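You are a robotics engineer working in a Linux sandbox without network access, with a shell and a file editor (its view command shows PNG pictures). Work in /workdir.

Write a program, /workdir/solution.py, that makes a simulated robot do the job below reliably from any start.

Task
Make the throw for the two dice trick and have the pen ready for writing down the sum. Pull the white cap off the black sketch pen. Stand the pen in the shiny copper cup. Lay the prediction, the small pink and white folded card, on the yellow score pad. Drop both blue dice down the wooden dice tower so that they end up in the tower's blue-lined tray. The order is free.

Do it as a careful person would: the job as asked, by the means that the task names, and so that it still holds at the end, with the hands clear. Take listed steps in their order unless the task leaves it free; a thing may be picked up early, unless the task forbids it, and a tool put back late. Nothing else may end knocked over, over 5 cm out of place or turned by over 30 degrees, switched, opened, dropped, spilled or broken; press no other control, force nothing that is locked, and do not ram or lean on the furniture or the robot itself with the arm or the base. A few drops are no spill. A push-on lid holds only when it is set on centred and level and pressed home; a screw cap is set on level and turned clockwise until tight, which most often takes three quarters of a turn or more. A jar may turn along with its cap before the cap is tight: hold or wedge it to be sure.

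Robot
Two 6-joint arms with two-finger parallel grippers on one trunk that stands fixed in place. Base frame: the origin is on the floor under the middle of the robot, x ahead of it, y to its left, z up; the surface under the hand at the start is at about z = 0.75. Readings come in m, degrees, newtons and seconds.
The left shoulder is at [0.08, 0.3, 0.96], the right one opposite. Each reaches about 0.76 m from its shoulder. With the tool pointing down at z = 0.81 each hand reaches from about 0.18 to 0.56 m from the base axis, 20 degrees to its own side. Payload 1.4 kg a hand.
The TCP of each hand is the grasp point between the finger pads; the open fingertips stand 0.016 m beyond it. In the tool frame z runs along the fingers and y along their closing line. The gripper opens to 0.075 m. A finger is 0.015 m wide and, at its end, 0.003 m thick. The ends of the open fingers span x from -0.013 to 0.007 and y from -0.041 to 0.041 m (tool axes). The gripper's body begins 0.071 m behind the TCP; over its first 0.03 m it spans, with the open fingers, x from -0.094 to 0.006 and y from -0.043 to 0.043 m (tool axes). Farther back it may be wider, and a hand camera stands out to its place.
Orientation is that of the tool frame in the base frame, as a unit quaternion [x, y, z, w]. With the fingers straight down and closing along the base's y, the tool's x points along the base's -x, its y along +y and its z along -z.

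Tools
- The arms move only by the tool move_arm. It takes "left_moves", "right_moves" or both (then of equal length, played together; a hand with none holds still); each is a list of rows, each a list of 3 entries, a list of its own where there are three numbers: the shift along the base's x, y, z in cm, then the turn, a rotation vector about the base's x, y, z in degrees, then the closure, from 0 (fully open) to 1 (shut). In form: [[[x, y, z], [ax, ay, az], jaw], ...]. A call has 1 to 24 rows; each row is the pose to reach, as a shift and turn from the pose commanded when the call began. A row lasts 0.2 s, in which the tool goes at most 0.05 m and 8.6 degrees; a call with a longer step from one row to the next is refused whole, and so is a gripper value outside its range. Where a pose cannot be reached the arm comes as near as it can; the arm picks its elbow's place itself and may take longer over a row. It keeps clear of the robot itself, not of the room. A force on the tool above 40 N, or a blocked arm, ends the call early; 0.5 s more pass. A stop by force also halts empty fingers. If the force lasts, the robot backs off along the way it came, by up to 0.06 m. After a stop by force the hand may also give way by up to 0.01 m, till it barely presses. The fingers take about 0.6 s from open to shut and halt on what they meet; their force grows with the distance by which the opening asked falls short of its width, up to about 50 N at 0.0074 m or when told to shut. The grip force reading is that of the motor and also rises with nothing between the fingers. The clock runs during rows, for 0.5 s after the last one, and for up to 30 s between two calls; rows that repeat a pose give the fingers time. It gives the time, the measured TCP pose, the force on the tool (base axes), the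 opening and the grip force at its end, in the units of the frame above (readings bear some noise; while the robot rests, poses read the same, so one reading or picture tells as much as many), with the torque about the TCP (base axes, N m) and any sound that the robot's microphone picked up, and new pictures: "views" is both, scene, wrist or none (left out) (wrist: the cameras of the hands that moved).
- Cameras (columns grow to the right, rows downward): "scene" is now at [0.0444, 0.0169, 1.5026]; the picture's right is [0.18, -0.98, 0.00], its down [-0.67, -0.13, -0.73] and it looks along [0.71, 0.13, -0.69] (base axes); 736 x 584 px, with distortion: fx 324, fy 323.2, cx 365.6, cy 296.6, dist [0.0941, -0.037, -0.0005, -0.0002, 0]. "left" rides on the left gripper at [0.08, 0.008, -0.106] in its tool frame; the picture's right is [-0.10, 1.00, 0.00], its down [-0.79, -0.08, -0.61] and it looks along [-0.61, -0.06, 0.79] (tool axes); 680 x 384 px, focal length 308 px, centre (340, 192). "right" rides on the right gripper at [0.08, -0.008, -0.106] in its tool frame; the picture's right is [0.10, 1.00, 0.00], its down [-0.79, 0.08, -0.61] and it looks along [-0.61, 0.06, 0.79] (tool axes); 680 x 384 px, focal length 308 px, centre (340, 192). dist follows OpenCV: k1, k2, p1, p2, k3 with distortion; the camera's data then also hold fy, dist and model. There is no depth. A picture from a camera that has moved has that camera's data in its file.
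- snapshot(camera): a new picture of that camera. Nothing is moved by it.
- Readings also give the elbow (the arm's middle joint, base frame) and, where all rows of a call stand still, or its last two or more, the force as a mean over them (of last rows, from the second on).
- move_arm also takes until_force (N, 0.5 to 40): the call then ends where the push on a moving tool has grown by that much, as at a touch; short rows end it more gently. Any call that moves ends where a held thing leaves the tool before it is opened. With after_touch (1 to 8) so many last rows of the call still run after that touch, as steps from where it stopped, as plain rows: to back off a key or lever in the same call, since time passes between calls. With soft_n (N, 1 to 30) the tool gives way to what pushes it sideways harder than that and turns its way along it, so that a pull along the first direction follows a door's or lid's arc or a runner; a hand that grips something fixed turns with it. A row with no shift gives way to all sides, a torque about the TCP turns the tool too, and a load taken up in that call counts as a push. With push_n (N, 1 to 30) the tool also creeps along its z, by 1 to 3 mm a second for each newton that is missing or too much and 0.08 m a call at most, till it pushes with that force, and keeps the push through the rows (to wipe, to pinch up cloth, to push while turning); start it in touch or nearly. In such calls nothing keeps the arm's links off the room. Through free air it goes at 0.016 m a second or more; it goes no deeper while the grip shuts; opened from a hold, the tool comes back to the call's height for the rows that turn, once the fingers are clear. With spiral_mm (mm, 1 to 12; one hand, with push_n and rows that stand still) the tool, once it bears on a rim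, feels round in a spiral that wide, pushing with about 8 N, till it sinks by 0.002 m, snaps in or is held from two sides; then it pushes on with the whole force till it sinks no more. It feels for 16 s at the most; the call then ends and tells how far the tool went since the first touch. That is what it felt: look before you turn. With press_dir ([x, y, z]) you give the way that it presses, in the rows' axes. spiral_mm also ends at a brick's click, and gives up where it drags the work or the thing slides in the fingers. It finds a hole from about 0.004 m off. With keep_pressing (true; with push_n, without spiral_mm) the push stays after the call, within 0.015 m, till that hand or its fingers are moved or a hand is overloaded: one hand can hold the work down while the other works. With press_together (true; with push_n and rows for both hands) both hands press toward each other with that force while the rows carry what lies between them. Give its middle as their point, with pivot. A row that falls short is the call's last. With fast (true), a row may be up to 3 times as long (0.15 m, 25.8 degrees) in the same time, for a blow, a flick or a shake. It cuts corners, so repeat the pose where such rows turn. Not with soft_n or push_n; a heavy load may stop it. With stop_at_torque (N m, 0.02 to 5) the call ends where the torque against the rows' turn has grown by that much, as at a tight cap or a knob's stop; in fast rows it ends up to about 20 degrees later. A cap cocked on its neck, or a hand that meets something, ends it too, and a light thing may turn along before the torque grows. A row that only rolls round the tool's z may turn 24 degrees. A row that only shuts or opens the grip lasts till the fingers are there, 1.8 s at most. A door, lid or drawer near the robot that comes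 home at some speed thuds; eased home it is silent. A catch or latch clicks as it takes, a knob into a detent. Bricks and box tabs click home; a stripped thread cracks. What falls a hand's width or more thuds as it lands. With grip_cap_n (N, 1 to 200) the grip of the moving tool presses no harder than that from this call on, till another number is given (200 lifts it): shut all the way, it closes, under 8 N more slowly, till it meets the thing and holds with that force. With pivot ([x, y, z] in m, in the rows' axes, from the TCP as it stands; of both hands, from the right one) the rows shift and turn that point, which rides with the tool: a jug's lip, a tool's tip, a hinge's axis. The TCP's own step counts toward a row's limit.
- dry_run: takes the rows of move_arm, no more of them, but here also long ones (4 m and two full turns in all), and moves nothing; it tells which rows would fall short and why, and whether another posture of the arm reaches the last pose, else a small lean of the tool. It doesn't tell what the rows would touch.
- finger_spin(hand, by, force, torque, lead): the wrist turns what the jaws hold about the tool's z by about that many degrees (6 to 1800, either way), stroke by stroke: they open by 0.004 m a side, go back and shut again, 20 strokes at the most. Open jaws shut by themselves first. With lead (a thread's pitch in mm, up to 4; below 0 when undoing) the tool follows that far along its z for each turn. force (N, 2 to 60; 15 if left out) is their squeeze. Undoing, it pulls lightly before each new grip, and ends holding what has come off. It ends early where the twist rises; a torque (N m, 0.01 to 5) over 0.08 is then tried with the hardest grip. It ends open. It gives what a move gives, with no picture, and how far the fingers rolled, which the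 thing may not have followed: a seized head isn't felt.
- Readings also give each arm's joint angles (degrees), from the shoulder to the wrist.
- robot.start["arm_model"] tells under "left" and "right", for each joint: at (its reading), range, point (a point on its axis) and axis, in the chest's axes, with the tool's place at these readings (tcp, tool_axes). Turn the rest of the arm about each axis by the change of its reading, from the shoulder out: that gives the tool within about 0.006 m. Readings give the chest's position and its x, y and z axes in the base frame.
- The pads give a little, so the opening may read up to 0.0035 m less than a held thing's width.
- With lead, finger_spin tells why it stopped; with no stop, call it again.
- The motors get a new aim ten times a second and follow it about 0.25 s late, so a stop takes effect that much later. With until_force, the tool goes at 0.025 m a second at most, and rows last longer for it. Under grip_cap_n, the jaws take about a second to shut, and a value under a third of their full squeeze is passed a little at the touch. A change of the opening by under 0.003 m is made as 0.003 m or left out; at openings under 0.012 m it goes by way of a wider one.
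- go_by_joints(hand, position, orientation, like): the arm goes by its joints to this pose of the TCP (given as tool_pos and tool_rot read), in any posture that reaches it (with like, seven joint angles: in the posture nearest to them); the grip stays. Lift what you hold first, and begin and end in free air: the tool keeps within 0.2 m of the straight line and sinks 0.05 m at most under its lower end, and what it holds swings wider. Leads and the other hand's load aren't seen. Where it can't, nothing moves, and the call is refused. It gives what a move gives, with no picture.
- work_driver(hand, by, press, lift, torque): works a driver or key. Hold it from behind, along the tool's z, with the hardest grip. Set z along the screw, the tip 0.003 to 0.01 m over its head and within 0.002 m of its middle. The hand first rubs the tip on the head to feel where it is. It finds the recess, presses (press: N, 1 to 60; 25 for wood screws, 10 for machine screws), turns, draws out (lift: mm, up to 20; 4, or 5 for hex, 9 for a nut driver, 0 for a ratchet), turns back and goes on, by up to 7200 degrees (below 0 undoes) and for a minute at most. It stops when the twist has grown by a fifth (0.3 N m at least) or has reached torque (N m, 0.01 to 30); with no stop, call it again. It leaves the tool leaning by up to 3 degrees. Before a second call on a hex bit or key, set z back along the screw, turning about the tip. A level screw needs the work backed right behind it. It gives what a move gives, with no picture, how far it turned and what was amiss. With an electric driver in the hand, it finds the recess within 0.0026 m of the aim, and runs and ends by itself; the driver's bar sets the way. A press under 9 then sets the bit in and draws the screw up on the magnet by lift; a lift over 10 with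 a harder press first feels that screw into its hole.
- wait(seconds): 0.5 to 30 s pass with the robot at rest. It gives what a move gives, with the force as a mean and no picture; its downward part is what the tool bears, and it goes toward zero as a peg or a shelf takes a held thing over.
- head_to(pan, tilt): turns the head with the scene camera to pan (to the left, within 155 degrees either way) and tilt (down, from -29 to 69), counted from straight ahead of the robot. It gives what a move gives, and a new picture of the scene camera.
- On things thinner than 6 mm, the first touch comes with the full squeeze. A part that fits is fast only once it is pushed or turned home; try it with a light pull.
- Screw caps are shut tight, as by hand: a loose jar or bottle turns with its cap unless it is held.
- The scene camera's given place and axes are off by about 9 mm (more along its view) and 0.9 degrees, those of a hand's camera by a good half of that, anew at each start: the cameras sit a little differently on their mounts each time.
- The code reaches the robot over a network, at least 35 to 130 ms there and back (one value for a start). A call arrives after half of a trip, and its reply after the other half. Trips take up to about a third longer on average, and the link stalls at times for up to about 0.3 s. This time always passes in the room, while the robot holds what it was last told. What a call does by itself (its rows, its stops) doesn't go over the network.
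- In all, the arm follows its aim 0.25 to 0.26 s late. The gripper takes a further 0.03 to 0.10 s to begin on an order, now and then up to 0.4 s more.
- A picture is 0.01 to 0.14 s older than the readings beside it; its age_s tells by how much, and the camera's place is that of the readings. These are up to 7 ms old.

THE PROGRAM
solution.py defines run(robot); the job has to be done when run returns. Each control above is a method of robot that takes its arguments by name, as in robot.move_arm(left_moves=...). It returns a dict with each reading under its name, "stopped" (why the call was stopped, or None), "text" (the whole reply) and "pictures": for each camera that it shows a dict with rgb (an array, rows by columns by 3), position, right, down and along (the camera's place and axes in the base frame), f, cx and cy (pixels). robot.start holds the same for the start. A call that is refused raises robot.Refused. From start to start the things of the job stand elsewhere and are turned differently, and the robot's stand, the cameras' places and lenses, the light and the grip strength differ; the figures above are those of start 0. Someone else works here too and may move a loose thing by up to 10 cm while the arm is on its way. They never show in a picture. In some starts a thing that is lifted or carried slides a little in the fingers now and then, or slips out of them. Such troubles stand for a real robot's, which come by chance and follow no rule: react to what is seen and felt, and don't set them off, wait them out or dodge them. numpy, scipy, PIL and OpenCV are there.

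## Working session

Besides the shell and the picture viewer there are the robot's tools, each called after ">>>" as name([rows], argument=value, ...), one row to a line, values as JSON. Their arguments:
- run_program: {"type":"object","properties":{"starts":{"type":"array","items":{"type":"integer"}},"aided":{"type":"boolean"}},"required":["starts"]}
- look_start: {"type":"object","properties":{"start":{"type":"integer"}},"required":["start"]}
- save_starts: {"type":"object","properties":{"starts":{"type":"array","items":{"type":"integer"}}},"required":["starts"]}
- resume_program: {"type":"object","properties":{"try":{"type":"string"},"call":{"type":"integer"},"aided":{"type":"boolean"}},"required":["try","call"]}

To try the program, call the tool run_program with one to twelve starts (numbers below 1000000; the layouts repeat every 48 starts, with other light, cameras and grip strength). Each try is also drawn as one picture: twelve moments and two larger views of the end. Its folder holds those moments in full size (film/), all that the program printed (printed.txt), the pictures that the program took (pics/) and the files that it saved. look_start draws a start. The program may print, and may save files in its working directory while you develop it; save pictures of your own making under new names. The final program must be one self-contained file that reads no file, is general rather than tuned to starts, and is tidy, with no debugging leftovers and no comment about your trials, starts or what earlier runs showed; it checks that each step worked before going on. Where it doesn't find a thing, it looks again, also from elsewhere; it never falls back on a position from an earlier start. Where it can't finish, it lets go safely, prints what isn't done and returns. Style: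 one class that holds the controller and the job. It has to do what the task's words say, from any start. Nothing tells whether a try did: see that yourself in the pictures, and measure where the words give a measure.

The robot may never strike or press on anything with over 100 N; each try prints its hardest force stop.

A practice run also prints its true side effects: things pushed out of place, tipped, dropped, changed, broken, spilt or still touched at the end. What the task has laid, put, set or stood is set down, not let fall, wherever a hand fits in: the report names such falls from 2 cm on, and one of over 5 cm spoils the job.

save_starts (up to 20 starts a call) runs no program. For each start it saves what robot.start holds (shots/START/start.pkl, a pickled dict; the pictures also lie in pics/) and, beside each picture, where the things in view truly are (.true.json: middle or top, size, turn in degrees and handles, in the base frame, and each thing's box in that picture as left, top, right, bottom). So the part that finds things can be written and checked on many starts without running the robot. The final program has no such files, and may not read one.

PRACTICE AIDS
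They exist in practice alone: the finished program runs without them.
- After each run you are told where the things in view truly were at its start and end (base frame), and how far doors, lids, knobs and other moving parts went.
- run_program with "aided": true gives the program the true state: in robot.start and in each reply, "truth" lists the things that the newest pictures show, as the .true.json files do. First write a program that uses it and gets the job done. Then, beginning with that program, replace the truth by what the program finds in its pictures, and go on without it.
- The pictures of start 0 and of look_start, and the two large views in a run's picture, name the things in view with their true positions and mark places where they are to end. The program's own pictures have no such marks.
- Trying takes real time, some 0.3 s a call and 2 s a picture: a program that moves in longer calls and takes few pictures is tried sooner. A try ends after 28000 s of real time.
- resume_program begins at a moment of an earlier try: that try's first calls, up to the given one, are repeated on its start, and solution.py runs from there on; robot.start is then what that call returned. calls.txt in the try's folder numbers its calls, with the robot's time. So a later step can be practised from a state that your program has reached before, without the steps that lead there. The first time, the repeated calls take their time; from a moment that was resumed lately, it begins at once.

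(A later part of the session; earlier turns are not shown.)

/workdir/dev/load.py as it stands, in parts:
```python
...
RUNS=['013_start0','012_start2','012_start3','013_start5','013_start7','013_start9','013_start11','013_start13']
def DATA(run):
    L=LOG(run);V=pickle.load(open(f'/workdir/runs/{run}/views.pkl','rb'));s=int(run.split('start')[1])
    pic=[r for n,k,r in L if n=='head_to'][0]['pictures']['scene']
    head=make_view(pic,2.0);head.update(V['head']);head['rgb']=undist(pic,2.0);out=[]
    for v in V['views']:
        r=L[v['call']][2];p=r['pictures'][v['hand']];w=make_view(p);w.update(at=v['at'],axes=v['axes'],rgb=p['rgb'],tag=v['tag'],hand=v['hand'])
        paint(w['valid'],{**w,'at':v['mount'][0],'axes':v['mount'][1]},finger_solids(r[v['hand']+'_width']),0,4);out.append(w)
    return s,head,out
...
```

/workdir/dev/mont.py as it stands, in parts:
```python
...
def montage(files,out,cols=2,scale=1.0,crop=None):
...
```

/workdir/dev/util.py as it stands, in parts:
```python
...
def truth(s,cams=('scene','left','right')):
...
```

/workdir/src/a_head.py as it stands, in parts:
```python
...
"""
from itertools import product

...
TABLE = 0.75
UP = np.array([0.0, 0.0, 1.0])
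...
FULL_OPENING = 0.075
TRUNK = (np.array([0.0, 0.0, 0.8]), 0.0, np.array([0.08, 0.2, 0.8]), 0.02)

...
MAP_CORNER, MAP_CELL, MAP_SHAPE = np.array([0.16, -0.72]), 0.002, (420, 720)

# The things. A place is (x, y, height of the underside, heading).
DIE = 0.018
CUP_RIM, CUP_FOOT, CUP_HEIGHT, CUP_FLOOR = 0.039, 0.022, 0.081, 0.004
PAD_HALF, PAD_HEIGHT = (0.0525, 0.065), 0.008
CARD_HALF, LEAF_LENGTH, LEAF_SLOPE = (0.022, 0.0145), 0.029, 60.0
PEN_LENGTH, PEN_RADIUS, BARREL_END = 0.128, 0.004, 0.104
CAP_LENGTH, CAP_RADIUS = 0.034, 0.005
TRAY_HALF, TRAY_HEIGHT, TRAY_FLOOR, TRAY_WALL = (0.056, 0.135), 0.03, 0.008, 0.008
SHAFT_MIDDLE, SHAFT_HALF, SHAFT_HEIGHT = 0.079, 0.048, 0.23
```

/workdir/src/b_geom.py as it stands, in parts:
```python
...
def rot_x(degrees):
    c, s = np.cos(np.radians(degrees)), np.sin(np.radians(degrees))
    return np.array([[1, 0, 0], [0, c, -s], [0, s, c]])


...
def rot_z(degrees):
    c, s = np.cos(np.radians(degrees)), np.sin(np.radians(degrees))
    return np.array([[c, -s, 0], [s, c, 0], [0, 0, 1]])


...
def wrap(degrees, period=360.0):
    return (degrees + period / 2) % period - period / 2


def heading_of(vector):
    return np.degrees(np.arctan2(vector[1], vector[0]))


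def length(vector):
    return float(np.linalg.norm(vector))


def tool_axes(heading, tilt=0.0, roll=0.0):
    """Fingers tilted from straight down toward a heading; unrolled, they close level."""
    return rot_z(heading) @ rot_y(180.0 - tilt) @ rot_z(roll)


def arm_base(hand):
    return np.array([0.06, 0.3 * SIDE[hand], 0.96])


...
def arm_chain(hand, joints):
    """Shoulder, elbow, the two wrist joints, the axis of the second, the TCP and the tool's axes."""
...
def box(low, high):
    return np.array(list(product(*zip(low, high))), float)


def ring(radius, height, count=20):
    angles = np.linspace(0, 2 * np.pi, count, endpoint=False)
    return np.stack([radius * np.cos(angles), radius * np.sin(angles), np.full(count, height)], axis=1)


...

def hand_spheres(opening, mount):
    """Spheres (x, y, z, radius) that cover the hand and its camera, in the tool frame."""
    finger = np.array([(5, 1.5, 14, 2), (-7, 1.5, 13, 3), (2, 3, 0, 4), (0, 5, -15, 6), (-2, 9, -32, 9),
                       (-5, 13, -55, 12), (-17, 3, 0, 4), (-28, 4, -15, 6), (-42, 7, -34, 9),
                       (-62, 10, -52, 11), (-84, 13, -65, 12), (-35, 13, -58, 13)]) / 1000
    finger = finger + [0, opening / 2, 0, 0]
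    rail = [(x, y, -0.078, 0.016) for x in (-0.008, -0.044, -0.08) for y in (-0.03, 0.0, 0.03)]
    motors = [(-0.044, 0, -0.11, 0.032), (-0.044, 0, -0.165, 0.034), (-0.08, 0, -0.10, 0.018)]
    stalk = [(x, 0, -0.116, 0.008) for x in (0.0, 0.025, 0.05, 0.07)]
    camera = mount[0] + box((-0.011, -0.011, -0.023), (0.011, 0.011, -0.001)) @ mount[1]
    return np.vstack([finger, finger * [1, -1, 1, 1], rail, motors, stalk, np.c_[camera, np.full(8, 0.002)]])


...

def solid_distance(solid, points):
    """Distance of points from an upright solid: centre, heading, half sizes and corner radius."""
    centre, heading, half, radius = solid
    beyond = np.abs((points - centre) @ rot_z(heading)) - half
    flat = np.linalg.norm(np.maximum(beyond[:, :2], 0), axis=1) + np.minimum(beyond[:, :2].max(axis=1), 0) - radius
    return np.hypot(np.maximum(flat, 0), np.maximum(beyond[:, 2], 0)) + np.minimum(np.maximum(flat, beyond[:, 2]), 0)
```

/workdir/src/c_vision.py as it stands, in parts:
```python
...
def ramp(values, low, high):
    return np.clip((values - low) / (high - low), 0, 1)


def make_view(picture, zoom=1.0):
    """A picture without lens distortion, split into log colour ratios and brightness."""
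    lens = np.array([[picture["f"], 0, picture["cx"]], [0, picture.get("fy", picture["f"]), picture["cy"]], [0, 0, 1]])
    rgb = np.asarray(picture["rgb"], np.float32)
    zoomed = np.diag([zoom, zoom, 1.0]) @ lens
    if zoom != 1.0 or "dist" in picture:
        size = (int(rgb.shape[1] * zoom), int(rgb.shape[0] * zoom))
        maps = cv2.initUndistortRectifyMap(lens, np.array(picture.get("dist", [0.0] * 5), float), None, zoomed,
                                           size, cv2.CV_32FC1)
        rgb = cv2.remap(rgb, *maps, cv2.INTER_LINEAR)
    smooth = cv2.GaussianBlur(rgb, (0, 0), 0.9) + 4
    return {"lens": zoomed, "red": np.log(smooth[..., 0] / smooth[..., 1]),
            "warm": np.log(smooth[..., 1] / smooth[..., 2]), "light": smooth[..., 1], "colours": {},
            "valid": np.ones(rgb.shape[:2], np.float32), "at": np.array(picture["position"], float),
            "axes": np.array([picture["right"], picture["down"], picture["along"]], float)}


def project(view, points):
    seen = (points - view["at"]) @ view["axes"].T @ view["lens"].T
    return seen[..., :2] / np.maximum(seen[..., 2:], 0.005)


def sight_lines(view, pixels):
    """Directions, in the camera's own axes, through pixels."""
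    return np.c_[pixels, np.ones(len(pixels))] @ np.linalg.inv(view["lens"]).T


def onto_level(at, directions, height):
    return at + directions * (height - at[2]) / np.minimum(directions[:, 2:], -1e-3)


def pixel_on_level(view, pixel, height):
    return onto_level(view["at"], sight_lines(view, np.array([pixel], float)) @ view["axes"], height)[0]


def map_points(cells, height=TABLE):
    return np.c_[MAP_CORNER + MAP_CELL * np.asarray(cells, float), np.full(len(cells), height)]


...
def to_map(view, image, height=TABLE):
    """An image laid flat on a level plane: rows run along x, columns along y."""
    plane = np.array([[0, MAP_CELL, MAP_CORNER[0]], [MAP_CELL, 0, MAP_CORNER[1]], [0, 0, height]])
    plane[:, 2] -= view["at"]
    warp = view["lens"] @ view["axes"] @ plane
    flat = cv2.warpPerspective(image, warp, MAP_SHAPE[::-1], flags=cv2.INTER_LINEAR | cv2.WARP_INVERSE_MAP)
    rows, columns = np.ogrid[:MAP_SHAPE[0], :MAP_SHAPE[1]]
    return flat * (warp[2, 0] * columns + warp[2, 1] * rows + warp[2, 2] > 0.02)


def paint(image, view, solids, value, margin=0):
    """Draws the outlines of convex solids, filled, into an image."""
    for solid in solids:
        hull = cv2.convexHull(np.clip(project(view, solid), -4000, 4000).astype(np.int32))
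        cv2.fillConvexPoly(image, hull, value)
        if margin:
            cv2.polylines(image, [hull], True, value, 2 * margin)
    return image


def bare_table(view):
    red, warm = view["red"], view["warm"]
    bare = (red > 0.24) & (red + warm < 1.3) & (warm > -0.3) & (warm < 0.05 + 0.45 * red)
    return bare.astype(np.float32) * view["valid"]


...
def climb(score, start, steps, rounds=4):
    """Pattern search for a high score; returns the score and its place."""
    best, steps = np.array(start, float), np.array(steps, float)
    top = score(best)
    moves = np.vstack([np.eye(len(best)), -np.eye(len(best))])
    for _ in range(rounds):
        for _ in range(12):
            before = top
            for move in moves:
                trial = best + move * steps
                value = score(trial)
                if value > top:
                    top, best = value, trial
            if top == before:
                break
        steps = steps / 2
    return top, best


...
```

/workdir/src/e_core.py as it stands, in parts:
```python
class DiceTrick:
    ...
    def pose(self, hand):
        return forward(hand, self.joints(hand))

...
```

View /workdir/view/a.png

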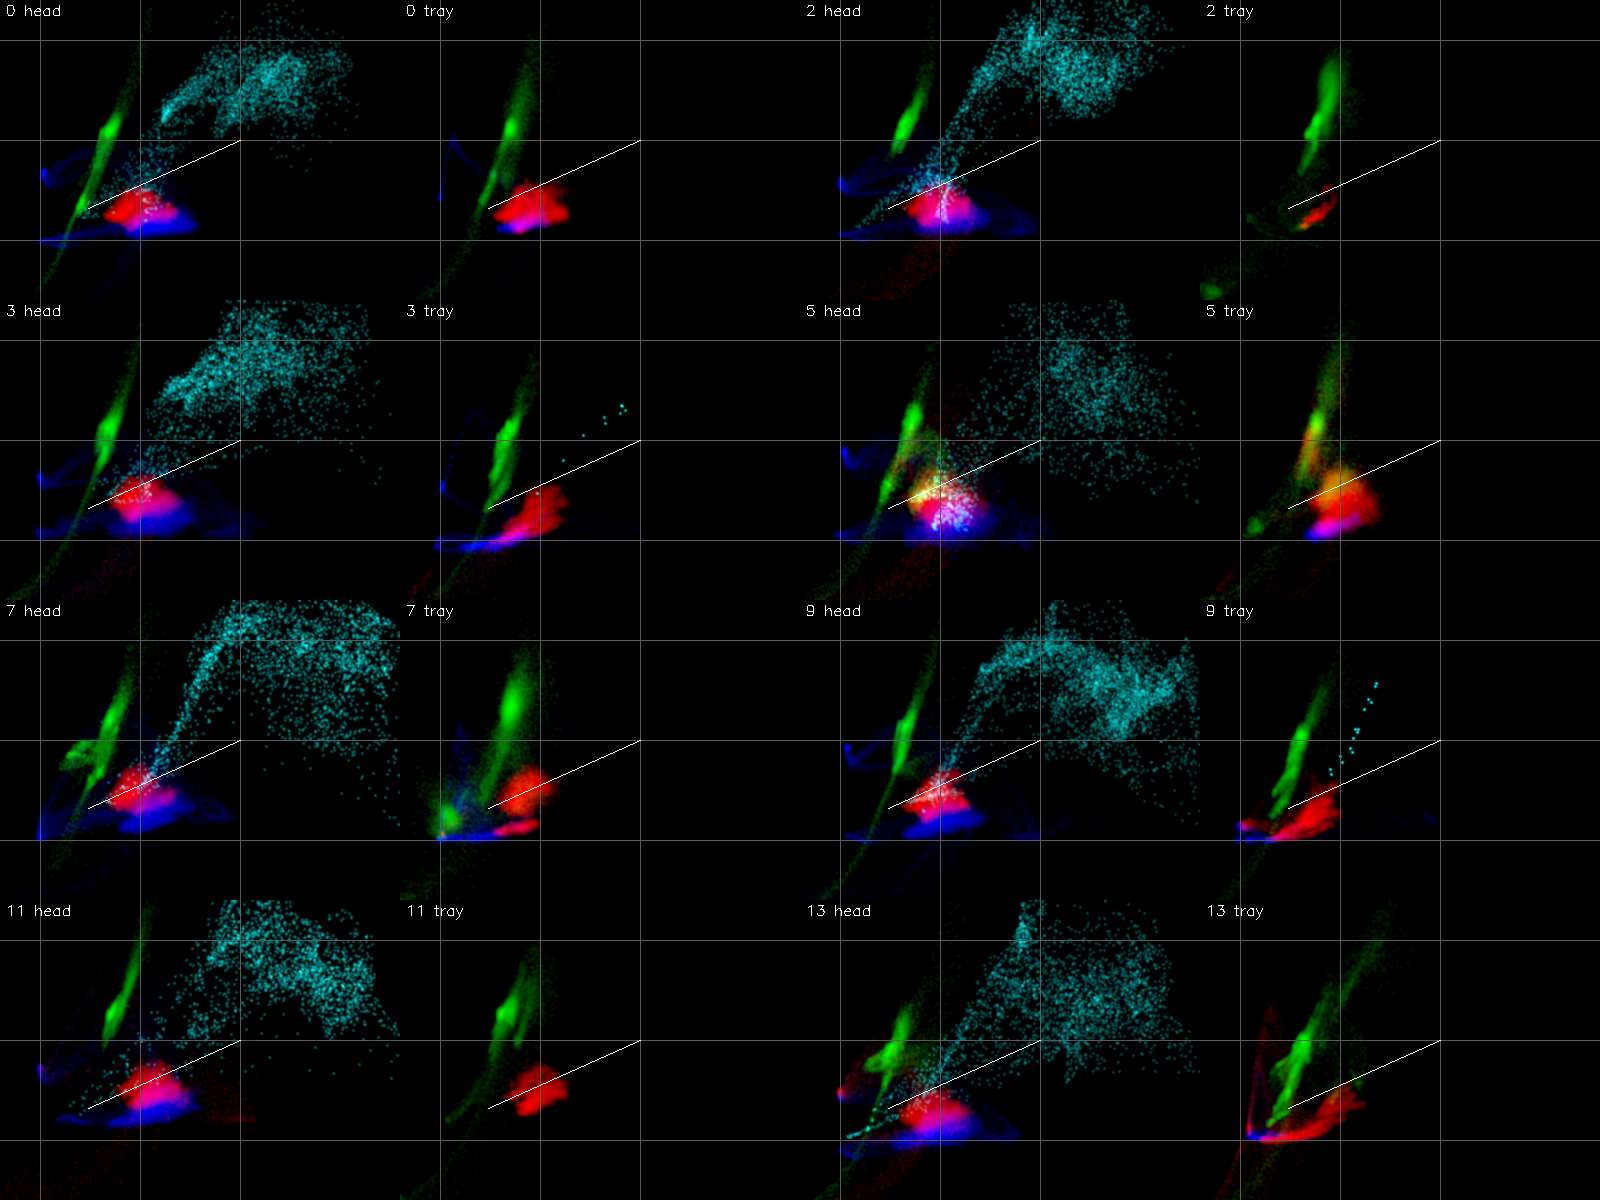

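```bash
cd /workdir; cp -r src /tmp/src_old; python3 - <<'E'
import re
p='/workdir/src/c_vision.py';s=open(p).read()
s=s.replace('''    for solid in solids:
        hull = cv2.convexHull(np.clip(project(view, solid), -4000, 4000).astype(np.int32))
        cv2.fillConvexPoly(image, hull, value)
        if margin:
            cv2.polylines(image, [hull], True, value, 2 * margin)
    return image
''','''    for solid in solids:
        ahead = solid[(solid - view["at"]) @ view["axes"][2] > 0.01]
        if len(ahead):
            hull = cv2.convexHull(np.clip(project(view, ahead), -4000, 4000).astype(np.int32))
            cv2.fillConvexPoly(image, hull, value)
            cv2.polylines(image, [hull], True, value, 2 * margin + 1)
    return image
''')
s=s.replace('''    bare = (red > 0.24) & (red + warm < 1.3) & (warm > -0.3) & (warm < 0.05 + 0.45 * red)
    return bare.astype(np.float32) * view["valid"]
''','''    bare = (red > 0.24) & (red + warm < 1.3) & (warm > -0.3) & (warm < np.minimum(1.2 * red - 0.1, 0.45))
    return bare.astype(np.float32) * view["valid"]


def table_points(view):
    """Points all over the table top: the convex hull of the largest stretch of its colour."""
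    bare = cv2.morphologyEx(bare_table(view).astype(np.uint8), cv2.MORPH_OPEN, np.ones((13, 13)))
    outline = max(cv2.findContours(bare, cv2.RETR_EXTERNAL, cv2.CHAIN_APPROX_SIMPLE)[0], key=cv2.contourArea)
    inside = cv2.fillConvexPoly(np.zeros_like(bare), cv2.convexHull(outline), 1)
    pixels = np.argwhere(inside[::6, ::6])[:, ::-1] * 6
    return onto_level(view["at"], sight_lines(view, pixels) @ view["axes"], TABLE)
''')
s=s.replace('''def pixel_on_level(view, pixel, height):
    return onto_level(view["at"], sight_lines(view, np.array([pixel], float)) @ view["axes"], height)[0]


def map_points(cells, height=TABLE):
    return np.c_[MAP_CORNER + MAP_CELL * np.asarray(cells, float), np.full(len(cells), height)]
''','''def map_points(cells):
    return np.c_[MAP_CORNER + MAP_CELL * np.asarray(cells, float), np.full(len(cells), TABLE)]


def map_range(point):
    """The distance of each cell of the map from a point."""
    rows, columns = np.ogrid[:MAP_SHAPE[0], :MAP_SHAPE[1]]
    row, column = (point[:2] - MAP_CORNER) / MAP_CELL
    return np.hypot(rows - row, columns - column) * MAP_CELL


def map_distance(taken):
    """The distance of each cell of the map from the nearest one that is taken."""
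    return cv2.distanceTransform(np.uint8(~taken), cv2.DIST_L2, 5).clip(0, 500) * MAP_CELL
''')
s=s.replace('''    rows, columns = np.ogrid[:MAP_SHAPE[0], :MAP_SHAPE[1]]
    below = (view["at"][:2] - MAP_CORNER) / MAP_CELL
    known = (known & (np.hypot(rows - below[0], columns - below[1]) * MAP_CELL < farthest)).astype(np.float32)
''','''    known = (known & (map_range(view["at"]) < farthest)).astype(np.float32)
''')
open(p,'w').write(s)

p='/workdir/src/b_geom.py';s=open(p).read()
s=s.replace('''def tool_axes(''','''def placed(pose, points):
    return points @ pose[1].T + pose[0]


def chain(outer, inner):
    return placed(outer, inner[0]), outer[1] @ inner[1]


def undo(pose):
    return -pose[0] @ pose[1], pose[1].T


def raised(pose, rise):
    return pose[0] + rise * UP, pose[1]


def lying(point, heading, level=TABLE):
    return np.array([point[0], point[1], level]), rot_z(heading)


def tool_axes(''')
s=s.replace('''def solid_distance(solid, points):
    """Distance of points from an upright solid: centre, heading, half sizes and corner radius."""
    centre, heading, half, radius = solid
    beyond = np.abs((points - centre) @ rot_z(heading)) - half
''','''def arm_solids(hand, joints):
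    """Convex solids that cover the arm up to the gripper's body, in the base frame."""
    shoulder, elbow, pitch_joint, yaw_joint, yaw_axis, *pose = arm_chain(hand, joints)
    ball = np.vstack([ring(0.7, -0.7, 8), ring(1, 0, 12), ring(0.7, 0.7, 8), UP, -UP])
    links = ((shoulder, elbow, 0.07), (elbow, pitch_joint, 0.06), (pitch_joint, yaw_joint + 0.055 * yaw_axis, 0.052))
    on_hand = (box((-0.1, -0.045, -0.21), (0.0, 0.045, -0.08)), box((0.0, -0.025, -0.14), (0.105, 0.025, -0.095)))
    return ([np.vstack([start + radius * ball, end + radius * ball]) for start, end, radius in links] +
            [placed(pose, solid) for solid in on_hand])


def solid_distance(solid, points):
    """Distance of points from a block: centre, axes, half sizes and the radius round its z axis."""
    centre, axes, half, radius = solid
    beyond = np.abs((points - centre) @ axes) - half
''')
s=s.replace('''def hand_spheres(opening, mount):
    """Spheres (x, y, z, radius) that cover the hand and its camera, in the tool frame."""''','''def hand_spheres(opening, mount):
    """Spheres (x, y, z, radius) that cover the hand and its camera, in the tool frame."""''')
open(p,'w').write(s)

p='/workdir/src/a_head.py';s=open(p).read()
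s=s.replace('TRUNK = (np.array([0.0, 0.0, 0.8]), 0.0,','TRUNK = (np.array([0.0, 0.0, 0.8]), np.eye(3),')
s=s.replace('# The things. A place is (x, y, height of the underside, heading).','# The things. Like a pose of the TCP, a place is a point and axes; its point is level with the underside.')
s=s.replace('PAD_HALF, PAD_HEIGHT = (0.0525, 0.065), 0.008','PAD_HALF, PAD_BINDING, PAD_HEIGHT = (0.0525, 0.065), 0.018, 0.008')
s=s.replace('from itertools import product','from collections import namedtuple\nfrom itertools import product')
open(p,'w').write(s)
E
cat > src/d_things.py <<'E'


# ---------------------------------------------------------------------------- things

def block(half, low, high, middle=(0.0, 0.0)):
    return box((-half[0], -half[1], low), (half[0], half[1], high)) + [*middle, 0.0]


def rod(start, end, radius):
    """A round rod that lies along x."""
    return np.vstack([ring(radius, x, 8)[:, ::-1] for x in (start, end)]) + CAP_RADIUS * UP


HINGE = np.array([(-CARD_HALF[0], -CARD_HALF[1], 0.001), (CARD_HALF[0], -CARD_HALF[1], 0.001)])
CARD = [block(CARD_HALF, 0, 0.001),
        np.vstack([HINGE, HINGE + LEAF_LENGTH * rot_x(LEAF_SLOPE)[:, 1], HINGE + 0.026 * rot_x(45)[:, 1]])]
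CUBE = block((DIE / 2, DIE / 2), 0, DIE)
TOWER = [block((SHAFT_HALF, SHAFT_HALF), 0, SHAFT_HEIGHT, (0, SHAFT_MIDDLE)), block(TRAY_HALF, 0, TRAY_HEIGHT)]
LINING = block((TRAY_HALF[0] - TRAY_WALL, 0.07), 0.018, 0.018, (0, -0.055))
CUP = np.vstack([ring(CUP_FOOT, 0), ring(CUP_RIM, CUP_HEIGHT)])
PAD = block((PAD_HALF[0], PAD_HALF[1] + PAD_BINDING), 0, PAD_HEIGHT)
BARREL = rod(0.005, BARREL_END, PEN_RADIUS)
CAP = rod(-CAP_LENGTH / 2, CAP_LENGTH / 2, CAP_RADIUS)
CAP_ON = rod(BARREL_END, BARREL_END + CAP_LENGTH, CAP_RADIUS)

# body: its convex solids. parts: solids, colour and weight of what is matched in pictures. period: the turn
# after which it looks the same. mark: what stands out best. least: the likeness from which it counts as found.
Kind = namedtuple("Kind", "body parts period mark least")
KINDS = {
    "tower": Kind(TOWER, [(TOWER, "tower", 0.8), ([LINING], "lining", 0.2)], 360,
                  block((SHAFT_HALF, SHAFT_HALF), 0.12, 0.12, (0, SHAFT_MIDDLE)), 0.4),
    "cup": Kind([CUP], [([ring(CUP_RIM, CUP_HEIGHT)], "copper", 1)], 0, block((0.03, 0.03), CUP_HEIGHT, CUP_HEIGHT), 0.4),
    "pad": Kind([PAD], [([block(PAD_HALF, 0, PAD_HEIGHT)], "white", 1)], 180,
                block((0.06, 0.06), PAD_HEIGHT, PAD_HEIGHT), 0.5),
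    "die": Kind([CUBE], [([CUBE], "blue", 1)], 90, block((DIE / 2, DIE / 2), DIE / 2, DIE / 2), 0.35),
    "pen": Kind([np.vstack([rod(0, 0, PEN_RADIUS), CAP_ON])], [([BARREL], "black", 0.6), ([CAP_ON], "white", 0.4)], 360,
                BARREL, 0.35),
    "barrel": Kind([rod(0, PEN_LENGTH, PEN_RADIUS)], [([BARREL], "black", 0.8), ([rod(0, 0.005, PEN_RADIUS)], "white", 0.2)],
                   360, BARREL, 0.3),
    "card": Kind(CARD, [(CARD, "pale", 1)], 360, block((0.017, 0.017), 0.01, 0.01), 0.35),
    "cap": Kind([CAP], [([CAP], "white", 1)], 180, CAP, 0.35),
}


def kind_of(name):
    return KINDS[name.split()[-1]]


def body_of(name, place):
    return [placed(place, solid) for solid in kind_of(name).body]


def middle_of(name, place):
    return placed(place, kind_of(name).mark.mean(axis=0))


def bounds(name, place):
    """Blocks that cover a thing."""
    if name == "cup":
        return [(placed(place, CUP_HEIGHT / 2 * UP), place[1], CUP_HEIGHT / 2 * UP, CUP_RIM)]
    return [(placed(place, (solid.min(axis=0) + solid.max(axis=0)) / 2), place[1], np.ptp(solid, axis=0) / 2, 0.0)
            for solid in kind_of(name).body]


def ground(view, name):
    """A channel of a view as it would be with nothing on the table."""
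    if name not in view["grounds"]:
        bare = bare_table(view)
        small = [cv2.resize(image, None, fx=0.125, fy=0.125, interpolation=cv2.INTER_AREA)
                 for image in (view[name] * bare, bare)]
        total, weight = (cv2.GaussianBlur(image, (0, 0), 3) + 0.02 * cv2.GaussianBlur(image, (0, 0), 12) +
                         1e-4 * (image.mean() + 1e-3) for image in small)
        view["grounds"][name] = cv2.resize(total / weight, bare.shape[::-1])
    return view["grounds"][name]


def colour(view, name):
    """How well each pixel has a named colour, from 0 to 1."""
    red, warm, light = view["red"], view["warm"], view["light"]
    recipes = {
        "grey": lambda: ramp(red / ground(view, "red"), 0.85, 0.5) * ramp(red + warm, -0.6, -0.3),
        "gain": lambda: light / ground(view, "light"),
        "pale": lambda: colour(view, "grey") * ramp(colour(view, "gain"), 0.9, 1.3),
        "white": lambda: colour(view, "grey") * ramp(colour(view, "gain"), 1.3, 1.9),
        "black": lambda: colour(view, "grey") - colour(view, "white"),
        "lining": lambda: ramp(red + warm, 0.1, -0.3),
        "blue": lambda: cv2.morphologyEx(colour(view, "lining"), cv2.MORPH_CLOSE, np.ones((5, 5))),
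        "copper": lambda: ramp(red + warm - ground(view, "red") - ground(view, "warm"), 0.2, 0.55) * ramp(red, 0.4, 0.6),
        "wood": lambda: ramp(warm - red - ground(view, "warm") + ground(view, "red"), 0.1, 0.25) * ramp(red, 0.06, 0.14),
        "tower": lambda: np.maximum(colour(view, "wood"), ramp(red + warm, 0.3, 0.0) * ramp(colour(view, "gain"), 2, 1.5)),
    }
    if name not in view["colours"]:
        view["colours"][name] = recipes[name]().astype(np.float32)
    return view["colours"][name]


def evidence(view, solids, name, unsure=()):
    """A colour's vote and the share that can be seen, within the outlines of convex solids and round them."""
    outlines = [project(view, solid) for solid in solids]
    corners = np.vstack(outlines)
    band = int(np.clip(0.12 * np.sqrt(cv2.contourArea(cv2.convexHull(corners.astype(np.float32)))), 4, 12))
    low, high = corners.min(axis=0).astype(int) - band - 1, corners.max(axis=0).astype(int) + band + 2
    start, end = np.maximum(low, 0), np.minimum(high, view["valid"].shape[::-1])
    if (end <= start).any() or (high - low).max() > 1200:
        return np.zeros((2, 2))
    inside, around = np.zeros((2, *(high - low)[::-1]), np.uint8)
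    for outline in outlines:
        hull = cv2.convexHull(np.rint((outline - low) * 16).astype(np.int32))
        cv2.fillConvexPoly(inside, hull, 255, cv2.LINE_AA, 4)
        cv2.polylines(around, [hull], True, 255, 2 * band, cv2.LINE_AA, 4)
    around = cv2.subtract(around, inside)
    for solid in unsure:
        cv2.fillConvexPoly(around, cv2.convexHull(np.rint(project(view, solid) - low).astype(np.int32)), 0)
    window = np.s_[start[1]:end[1], start[0]:end[0]]
    crop = np.s_[start[1] - low[1]:end[1] - low[1], start[0] - low[0]:end[0] - low[0]]
    valid = view["valid"][window]
    vote = (colour(view, name)[window] - 0.5) * valid
    return np.array([[np.vdot(image, mask[crop].astype(np.float32)) / (cv2.sumElems(mask)[0] + 1) for image in (vote, valid)]
                     for mask in (inside, around)])


def likeness(name, place, views):
    """From 0 to 1: how well a thing's colours fill its outlines, and end at them."""
    unsure, total = body_of(name, place) if name == "cup" else [], 0.0
    for solids, shade, weight in kind_of(name).parts:
        votes, seen = sum(evidence(view, [placed(place, solid) for solid in solids], shade, unsure) for view in views).T
        fill, spill = votes / np.maximum(seen, 0.5)
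        total += weight * (0.5 + fill) * (0.5 - spill) ** 2
    return total


def share_seen(name, place, views):
    return max(evidence(view, body_of(name, place), "gain")[0, 1] for view in views)


def fit_place(name, views, middle, headings=None, level=TABLE):
    """The best likeness and place of a thing whose mark lies near a point."""
    kind = kind_of(name)
    size = np.ptp(kind.mark, axis=0)[:2]

    def place_of(values):
        return lying(values[:2] - (rot_z(values[2]) @ kind.mark.mean(axis=0))[:2], values[2], level)

    def score(values):
        return likeness(name, place_of(values), views)

    steps = np.array([size.min() / 4, size.min() / 4, np.clip(12 * size.min() / size.max(), 2, 12) * (kind.period > 0)])
    headings = np.arange(0, max(kind.period, 1), 30) if headings is None else headings
    rough = sorted((climb(score, [*middle[:2], heading], steps * [1, 1, 0], 1) for heading in headings), key=lambda fit: -fit[0])
    quality, values = max((climb(score, start, steps, 5) for _, start in rough[:3]), key=lambda fit: fit[0])
    return quality, place_of(values)


def find(name, views, region, count=3):
    """Likenesses and places of what looks like a thing in a region of the map."""
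    kind = kind_of(name)
    half = np.ptp(kind.mark, axis=0)[:2] / 2 / MAP_CELL
    reach = int(1.8 * half.max()) + 4
    grid = np.stack(np.mgrid[-reach:reach + 1, -reach:reach + 1], axis=-1)
    turns = [0] if half[0] == half[1] else np.arange(0, 180, 25 * half[1] / half[0] + 4)
    flat = np.mean([to_map(view, colour(view, kind.parts[0][1]) * view["valid"], TABLE + kind.mark[:, 2].mean())
                    for view in views], axis=0)
    answers = []
    for turn in turns:
        beyond = (np.abs(grid @ rot_z(turn)[:2, :2]) - half).max(axis=-1)
        inside, around = beyond < 0, (beyond > 1) & (beyond < 3 + 0.6 * half.min())
        answers.append(cv2.filter2D(flat, -1, (inside / inside.sum() - around / around.sum()).astype(np.float32)))
    best, found = np.max(answers, axis=0) * region, []
    while len(found) < count and best.max() > 0.12:
        cell = np.unravel_index(best.argmax(), best.shape)
        turn, middle = turns[np.argmax([answer[cell] for answer in answers])], map_points([cell])[0]
        found.append(fit_place(name, views, middle, np.arange(turn, turn + kind.period, 180) if len(turns) > 1 else None))
        best[map_range(middle) < 0.008 + 1.4 * half.max() * MAP_CELL] = 0
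    return found
E
python3 - <<'E'
p='/workdir/src/c_vision.py';s=open(p).read()
s=s.replace('''    return {"lens": zoomed, "red": np.log(smooth[..., 0] / smooth[..., 1]),
            "warm": np.log(smooth[..., 1] / smooth[..., 2]), "light": smooth[..., 1], "colours": {},
''','''    return {"lens": zoomed, "red": np.log(smooth[..., 0] / smooth[..., 1]), "light": smooth[..., 1].copy(),
            "warm": np.log(smooth[..., 1] / smooth[..., 2]), "colours": {}, "grounds": {},
''')
s=s.replace('''    moves = np.vstack([np.eye(len(best)), -np.eye(len(best))])
''','''    moves = np.vstack([np.eye(len(best))[steps > 0], -np.eye(len(best))[steps > 0]])
''')
open(p,'w').write(s)
E
cat > dev/t_find.py <<'E'
exec(open('/workdir/dev/load.py').read())
import time
NAMES={'die':'blue die','cup':'conjuring cup','pad':'score pad','card':'folded card','pen':'black sketch pen','tower':'dice tower','cap':'pen cap'}
def tplaces(s,k):
    out=[]
    for t in truth(s)[NAMES[k]]:
        p=lying(t['centre'],t['yaw'])
        if k=='pen': p=lying(t['centre'],t['yaw']+180);p=(placed(p,np.array([-0.064,0,0])),p[1])
        out.append(p)
    return out
def err(s,k,p):
    t=min(tplaces(s,k),key=lambda t:length(middle_of(k,t)-middle_of(k,p)));e=(middle_of(k,p)-middle_of(k,t))[:2]*1e3
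    return f'({e[0]:.0f},{e[1]:.0f},{wrap(heading_of(p[1][:,0])-heading_of(t[1][:,0]),KINDS[k].period or 1):.0f})' if length(e)<40 else f'@{p[0][0]:.2f},{p[0][1]:.2f}'
REG=(np.minimum(map_range(arm_base('left')),map_range(arm_base('right')))<0.8)
def masked(v,places,name,table):
    valid=v['valid']*paint(np.zeros_like(v['valid']),v,[table],1)
    for n,p in places.items():
        if n not in(name,'pad') and name not in('tower',): paint(valid,v,body_of(n,p),0,5)
    return {**v,'valid':valid}
if __name__=='__main__':
  for r in RUNS:
    s,head,vs=DATA(r);table=table_points(head);P={};out=[]
    for n in('tower','cup','pad','a die','b die','pen','card'):
        k=n.split()[-1];t0=time.time();F=sorted(find(n,[masked(head,P,n,table)],REG),key=lambda f:-f[0])
        if F:P[n]=F[0][1]
        out.append(f'{k} '+' '.join(f'{q:.2f}{err(s,k,p)}' for q,p in F[:2])+f' [{time.time()-t0:.1f}]')
    print(s,' | '.join(out))
E
python3 dev/t_find.py
```

```text
0 tower 0.50@0.54,-0.17 0.48@0.56,-0.18 [0.9] | cup 0.82(-7,-4,0) 0.81(-2,-2,0) [0.2] | pad 0.92(-13,2,0) 0.26@0.80,-0.25 [0.3] | die 0.82(-4,-1,-12) 0.81(-4,-1,-15) [0.2] | die 0.81(-4,-1,-15) 0.29@0.51,0.72 [0.2] | pen 0.68(-5,-1,-1) 0.42@0.31,0.58 [0.9] | card 0.45(-14,-5,82) 0.42(13,2,158) [0.2]
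2 tower 0.63(-3,3,-2) 0.36@0.41,0.62 [1.4] | cup 0.85(-6,6,0) [0.1] | pad 0.86(3,14,0) 0.31@0.35,0.65 [0.2] | die 0.82(-6,4,11) 0.81(-5,2,21) [0.2] | die 0.81(-5,2,21) 0.28@0.46,0.62 [0.2] | pen 0.61(-7,3,-1) 0.43@0.25,0.28 [0.8] | card 0.69(-1,13,-170) 0.48@0.82,-0.02 [0.3]
3 tower 0.41@0.52,-0.22 0.39(35,-10,168) [1.2] | cup 0.83(-2,2,0) 0.82(-2,3,0) [0.1] | pad 0.85(16,12,1) 0.58@0.89,-0.27 [0.3] | die 0.82(4,3,10) 0.80(4,5,2) [0.2] | die 0.80(4,5,2) 0.28@0.46,0.68 [0.2] | pen 0.67(3,4,0) 0.45@0.27,-0.36 [0.9] | card 0.50@0.82,0.03 0.46(-8,2,-86) [0.3]
5 tower 0.47@0.60,-0.21 0.39@0.81,-0.31 [1.0] | cup 0.84(-11,12,0) 0.84(-10,12,0) [0.1] | pad 0.83(7,27,1) 0.40@0.78,0.65 [0.3] | die 0.84(3,18,6) 0.82(2,27,11) [0.2] | die 0.82(2,27,11) 0.29@0.44,0.64 [0.2] | pen 0.58(-1,15,1) 0.45@0.26,0.10 [0.8] | card 0.46@0.57,0.63 0.45(-13,14,-81) [0.3]
7 tower 0.62(-5,3,2) 0.37@0.77,-0.63 [1.0] | cup 0.84(2,0,0) 0.25@0.31,0.59 [0.1] | pad 0.95(-7,11,-1) 0.68@0.40,0.74 [0.3] | die 0.75(0,0,-9) 0.73(-2,2,27) [0.2] | die 0.73(-2,2,27) 0.26@0.46,0.73 [0.2] | pen 0.64(-1,1,-1) 0.30@0.52,0.22 [0.7] | card 0.67(-3,-1,1) 0.47@0.82,0.09 [0.2]
9 tower 0.43@0.50,-0.28 0.38@0.79,0.71 [1.2] | cup 0.88(-2,4,0) 0.88(-1,4,0) [0.1] | pad 0.89(12,17,1) 0.57@0.85,-0.22 [0.3] | die 0.82(3,5,2) 0.80(2,5,-6) [0.2] | die 0.80(2,5,-6) 0.27@0.28,0.72 [0.2] | pen 0.70(1,3,1) 0.49@0.21,0.21 [0.8] | card 0.56(0,7,3) 0.48@0.78,0.08 [0.3]
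11 tower 0.33@0.38,0.66 0.28@0.57,-0.61 [0.9] | cup 0.83(1,-1,0) 0.28@0.28,0.50 [0.1] | pad 0.95(1,9,0) 0.56@0.84,-0.33 [0.2] | die 0.82(4,0,1) 0.71(5,-1,-1) [0.2] | die 0.71(5,-1,-1) 0.28@0.53,-0.39 [0.2] | pen 0.67(3,1,-1) 0.31@0.64,-0.36 [0.7] | card 0.74(6,1,-2) 0.46@0.78,-0.03 [0.3]
13 tower 0.53(-17,1,-5) 0.39@0.58,-0.33 [1.0] | cup 0.81(-2,-1,0) [0.1] | pad 0.91(3,-16,0) 0.49@0.78,-0.66 [0.2] | die 0.83(-2,-4,-7) 0.82(-1,-7,1) [0.2] | die 0.82(-1,-7,1) 0.82(-2,-7,-3) [0.2] | pen 0.64(-2,-2,-3) 0.29@0.59,0.08 [0.7] | card 0.50@0.71,0.57 0.49(10,-12,83) [0.2]
```

```bash
cd /workdir; cat > /tmp/a.py <<'E'
exec(open('/workdir/dev/t_find.py').read().split("if __name__")[0])
ims=[];ims2=[]
g=lambda a:cv2.cvtColor((a*255).astype(np.uint8),cv2.COLOR_GRAY2BGR)
for r in RUNS:
    s,head,vs=DATA(r);t=tplaces(s,'card')[0]
    for v,w in ((head,60),([v for v in vs if v['tag']=='card'][0],180)):
        q,p=fit_place('card',[v],t[0]);q2,p2=fit_place('card',[v],t[0],[heading_of(t[1][:,0])]);print(s,f'{q:.2f}',err(s,'card',p),f'{q2:.2f}',err(s,'card',p2))
        k=180/w;c=project(v,middle_of('card',p2))
        a=cv2.resize(bgr(v),None,fx=k,fy=k,interpolation=cv2.INTER_CUBIC);b=cv2.resize(g(colour(v,'pale')),None,fx=k,fy=k)
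        for so in body_of('card',p2): cv2.polylines(b,[cv2.convexHull(((project(v,so)+.5)*k).astype(np.int32))],True,(0,0,255),1)
        ims+= [crop(a,c*k,180),crop(b,c*k,180)]
montage(ims,'view/a.png',8,1)
E
python3 /tmp/a.py
```

```text
0 0.51 (-6,1,0) 0.51 (-6,1,0)
0 0.64 (-7,-3,-179) 0.42 (9,-1,-2)
2 0.59 (-3,7,3) 0.59 (-3,7,3)
2 0.71 (-6,1,1) 0.48 (-3,7,-1)
3 0.54 (1,4,4) 0.54 (0,5,3)
3 0.86 (1,2,1) 0.86 (1,2,1)
5 0.44 (-15,18,95) 0.44 (-9,12,-26)
5 0.45 (-7,1,-180) 0.44 (-10,-1,-1)
7 0.67 (-4,-1,0) 0.67 (-3,-1,2)
7 0.70 (-2,2,-179) 0.67 (-2,2,0)
9 0.46 (10,0,90) 0.56 (-0,6,4)
9 0.64 (-1,3,1) 0.65 (-2,3,2)
11 0.74 (6,1,-2) 0.74 (6,1,-2)
11 0.52 (9,-5,0) 0.52 (9,-5,0)
13 0.46 (-2,9,91) 0.44 (0,0,3)
13 0.63 (2,4,-2) 0.63 (2,4,-2)
```

View /workdir/view/a.png

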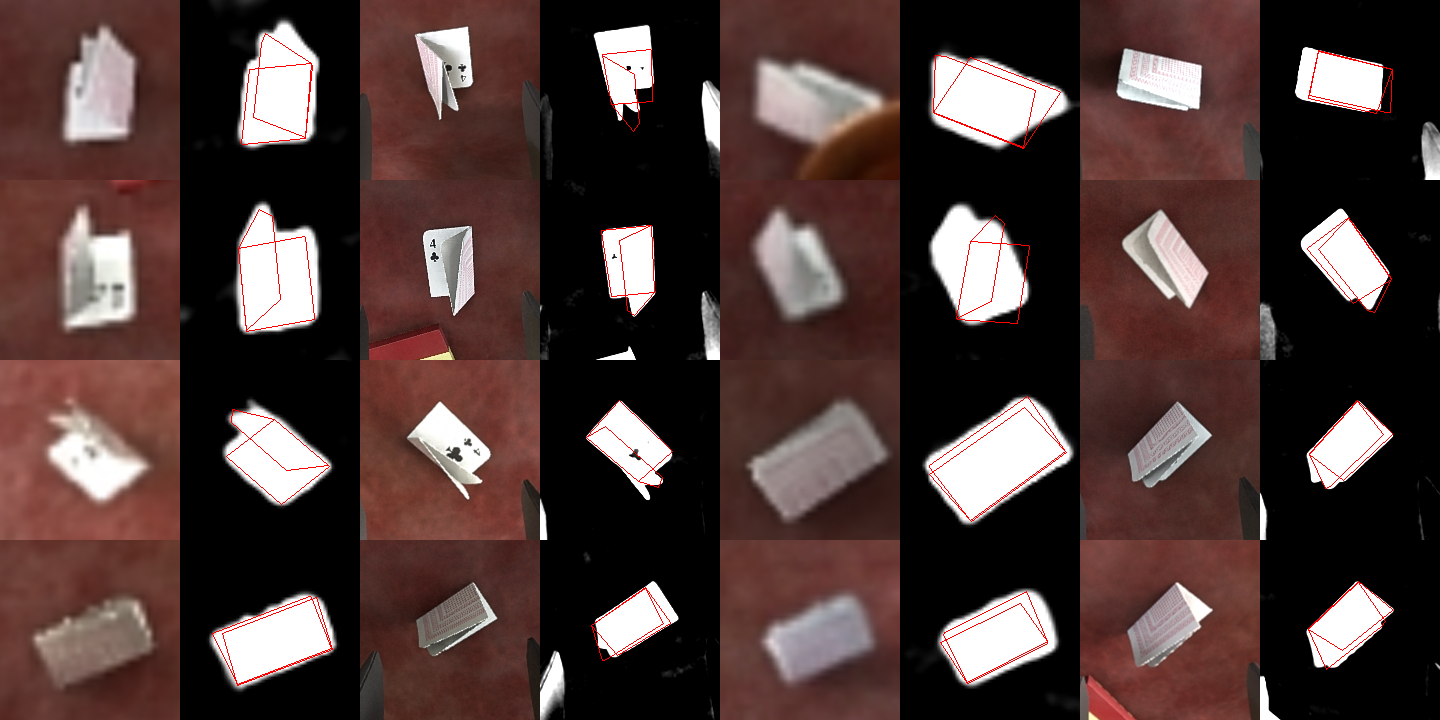

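```bash
cd /workdir; python3 - <<'E'
p='/workdir/src/c_vision.py';s=open(p).read()
s=s.replace('''    moves = np.vstack([np.eye(len(best))[steps > 0], -np.eye(len(best))[steps > 0]])
''','''    moves = [move for move in product(*[(1, -1, 0) if step else (0,) for step in steps]) if 0 < np.abs(move).sum() < 3]
''')
s=s.replace('''"colours": {}, "grounds": {},
''','''"colours": {}, "grounds": {}, "zoom": zoom,
''')
s=s.replace("def make_view(picture, zoom=1.0):","def make_view(picture, zoom=1):").replace("if zoom != 1.0 or","if zoom != 1 or").replace("size = (int(rgb.shape[1] * zoom), int(rgb.shape[0] * zoom))","size = (rgb.shape[1] * zoom, rgb.shape[0] * zoom)")
s=s.replace('''    top = score(best)
''','''    top, tried = score(best), set()
''').replace('''                trial = best + move * steps
                value = score(trial)
                if value > top:
                    top, best = value, trial
''','''                trial = best + move * steps
                if (key := tuple(trial.round(7))) not in tried and (value := score(trial)) > top:
                    top, best = value, trial
                tried.add(key)
''')
open(p,'w').write(s)
p='/workdir/src/d_things.py';s=open(p).read()
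s=s.replace('''        "pale": lambda: colour(view, "grey") * ramp(colour(view, "gain"), 0.9, 1.3),
        "white": lambda: colour(view, "grey") * ramp(colour(view, "gain"), 1.3, 1.9),
        "black": lambda: colour(view, "grey") - colour(view, "white"),
''','''        "pale": lambda: cv2.erode(colour(view, "grey") * ramp(colour(view, "gain"), 0.9, 1.3), halo),
        "white": lambda: cv2.erode(colour(view, "grey") * ramp(colour(view, "gain"), 1.3, 1.9), halo),
        "black": lambda: colour(view, "grey") * ramp(colour(view, "gain"), 1.9, 1.3),
''').replace('''    recipes = {''','''    halo = cv2.getStructuringElement(cv2.MORPH_ELLIPSE, (2 * view["zoom"] + 1,) * 2)
    recipes = {''')
s=s.replace('''    flat = np.mean([to_map(view, colour(view, kind.parts[0][1]) * view["valid"], TABLE + kind.mark[:, 2].mean())
                    for view in views], axis=0)
''','''    low, high = TABLE + kind.mark[:, 2].min(), TABLE + kind.mark[:, 2].max()
    flat = np.mean([np.minimum(to_map(view, shade * view["valid"], low), 1 - to_map(view, (1 - shade) * view["valid"], high))
                    for view in views for shade in [colour(view, kind.shade)]], axis=0)
''')
s=s.replace('''"body parts period mark least"''','''"body parts period mark shade least"''')
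a=s.index('KINDS = {');b=s.index('def kind_of')
s=s[:a]+'''KINDS = {
    "tower": Kind(TOWER, [(TOWER, "tower", 0.8), ([LINING], "lining", 0.2)], 360, TOWER[0], "wood", 0.4),
    "cup": Kind([CUP], [([ring(CUP_RIM, CUP_HEIGHT)], "copper", 1)], 0, block((0.03, 0.03), CUP_HEIGHT, CUP_HEIGHT),
                "copper", 0.45),
    "pad": Kind([PAD], [([block(PAD_HALF, 0, PAD_HEIGHT)], "white", 1)], 180, block((0.06, 0.06), 0, 0), "white", 0.6),
    "die": Kind([CUBE], [([CUBE], "blue", 1)], 90, block((DIE / 2, DIE / 2), DIE / 2, DIE / 2), "blue", 0.4),
    "pen": Kind([np.vstack([rod(0, 0, PEN_RADIUS), CAP_ON])], [([BARREL], "black", 0.6), ([CAP_ON], "white", 0.4)], 360,
                BARREL, "black", 0.45),
    "barrel": Kind([rod(0, PEN_LENGTH, PEN_RADIUS)], [([BARREL], "black", 0.8), ([rod(0, 0.005, PEN_RADIUS)], "white", 0.2)],
                   360, BARREL, "black", 0.4),
    "card": Kind(CARD, [(CARD, "pale", 1)], 360, block((0.017, 0.017), 0.01, 0.01), "pale", 0.45),
    "cap": Kind([CAP], [([CAP], "white", 1)], 180, CAP, "white", 0.45),
}


'''+s[b:]
s=s.replace("steps * [1, 1, 0], 1)","steps * [1, 1, 0], 2)")
open(p,'w').write(s)
E
sed -i 's/make_view(pic,2.0)/make_view(pic,2)/' dev/load.py; python3 dev/t_find.py;python3 /tmp/a.py
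```

```text
0 tower 0.64(-5,-2,0) 0.36@0.82,-0.64 [1.8] | cup 0.82(-7,-4,0) 0.82(-3,-3,0) [0.1] | pad 0.87(-9,2,0) 0.26@0.42,0.72 [0.6] | die 0.82(-4,-1,-12) 0.81(-4,-1,-15) [0.4] | die 0.81(-4,-1,-15) 0.29@0.51,0.72 [0.3] | pen 0.57(-5,-2,-2) 0.39@0.31,0.65 [1.1] | card 0.82(-3,0,-4) 0.52@0.75,-0.55 [0.5]
2 tower 0.63(-3,3,-2) 0.63(-4,3,-2) [1.9] | cup 0.85(-6,6,0) [0.1] | pad 0.89(5,16,0) 0.35@0.45,0.67 [0.5] | die 0.82(-6,4,11) 0.81(-5,2,21) [0.4] | die 0.81(-5,2,21) 0.28@0.46,0.62 [0.4] | pen 0.67(-7,3,-1) 0.28@0.32,0.61 [0.8] | card 0.89(-6,5,1) 0.47@0.70,-0.65 [0.5]
3 tower 0.69(5,3,-1) 0.46(11,2,176) [2.0] | cup 0.83(-2,2,0) 0.82(-2,3,0) [0.1] | pad 0.87(20,14,0) 0.59@0.87,-0.29 [0.6] | die 0.82(4,3,10) 0.80(4,5,3) [0.4] | die 0.80(4,5,3) 0.28@0.46,0.68 [0.3] | pen 0.62(3,4,-0) 0.23@0.48,0.77 [1.0] | card 0.84(1,4,0) 0.49@0.72,-0.60 [0.6]
5 tower 0.63(11,28,4) 0.37@0.82,0.63 [1.5] | cup 0.84(-11,12,0) 0.84(-10,12,0) [0.1] | pad 0.89(11,27,2) 0.52@0.79,0.66 [0.4] | die 0.84(3,18,6) 0.82(2,27,8) [0.4] | die 0.82(2,27,8) 0.29@0.44,0.64 [0.3] | pen 0.66(-2,16,1) 0.18@0.70,0.58 [1.0] | card 0.87(-3,18,2) 0.50@0.73,-0.62 [0.7]
7 tower 0.62(-6,3,2) 0.37@0.77,-0.63 [2.2] | cup 0.84(2,0,0) 0.25@0.31,0.59 [0.2] | pad 0.86(-3,9,-1) 0.72@0.40,0.75 [0.7] | die 0.75(0,0,-9) 0.73(-3,2,28) [0.5] | die 0.73(-3,2,28) 0.26@0.46,0.73 [0.5] | pen 0.53(-1,-0,-1) 0.35@0.80,0.14 [1.2] | card 0.78(-2,0,-1) 0.50@0.70,-0.55 [0.6]
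9 tower 0.63(8,5,-0) 0.31@0.37,0.73 [2.1] | cup 0.88(-2,4,0) 0.88(-1,4,0) [0.1] | pad 0.88(16,21,2) 0.54@0.75,0.74 [0.5] | die 0.83(4,5,1) 0.80(2,5,-6) [0.3] | die 0.80(2,5,-6) 0.27@0.28,0.72 [0.3] | pen 0.67(1,2,0) 0.25@0.79,0.02 [1.0] | card 0.88(1,6,2) 0.41@0.67,-0.55 [0.6]
11 tower 0.63(-3,-2,-0) 0.63(-3,-2,-0) [2.0] | cup 0.83(1,-1,0) 0.31@0.36,0.51 [0.1] | pad 0.88(3,7,1) 0.61@0.36,0.65 [0.6] | die 0.82(4,0,1) 0.71(5,-1,2) [0.4] | die 0.71(5,-1,2) 0.24@0.42,0.62 [0.4] | pen 0.64(3,0,-1) 0.24@0.78,-0.10 [1.0] | card 0.80(6,1,-177) 0.23@0.29,0.61 [0.5]
13 tower 0.55(-13,-3,-3) 0.34(4,-18,-121) [1.7] | cup 0.81(-2,-1,0) [0.1] | pad 0.90(3,-14,-1) 0.47@0.47,0.65 [0.5] | die 0.83(-2,-5,-3) 0.82(-2,-7,0) [0.4] | die 0.82(-2,-7,0) 0.82(-2,-7,2) [0.4] | pen 0.56(-3,-1,-2) 0.22@0.75,-0.05 [1.0] | card 0.87(1,-2,2) 0.45@0.74,-0.67 [0.6]
0 0.82 (-3,0,-4) 0.82 (-4,0,-2)
0 0.72 (-6,-3,-180) 0.48 (3,-1,0)
2 0.79 (-5,6,2) 0.79 (-5,6,2)
2 0.90 (-6,1,1) 0.90 (-6,1,1)
3 0.84 (2,4,1) 0.84 (2,4,1)
3 0.92 (1,2,0) 0.92 (1,2,0)
5 0.86 (-3,18,4) 0.86 (-3,19,4)
5 0.73 (-15,-3,0) 0.73 (-15,-3,1)
7 0.78 (-3,1,-1) 0.78 (-3,1,-2)
7 0.78 (-1,2,180) 0.77 (-1,2,-1)
9 0.88 (1,6,1) 0.88 (1,6,2)
9 0.78 (-1,3,1) 0.78 (-1,3,1)
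11 0.80 (6,1,-178) 0.79 (7,1,3)
11 0.82 (6,0,-1) 0.82 (6,0,-1)
13 0.87 (1,-2,2) 0.87 (1,-2,2)
13 0.75 (2,4,-1) 0.75 (2,4,-1)
```

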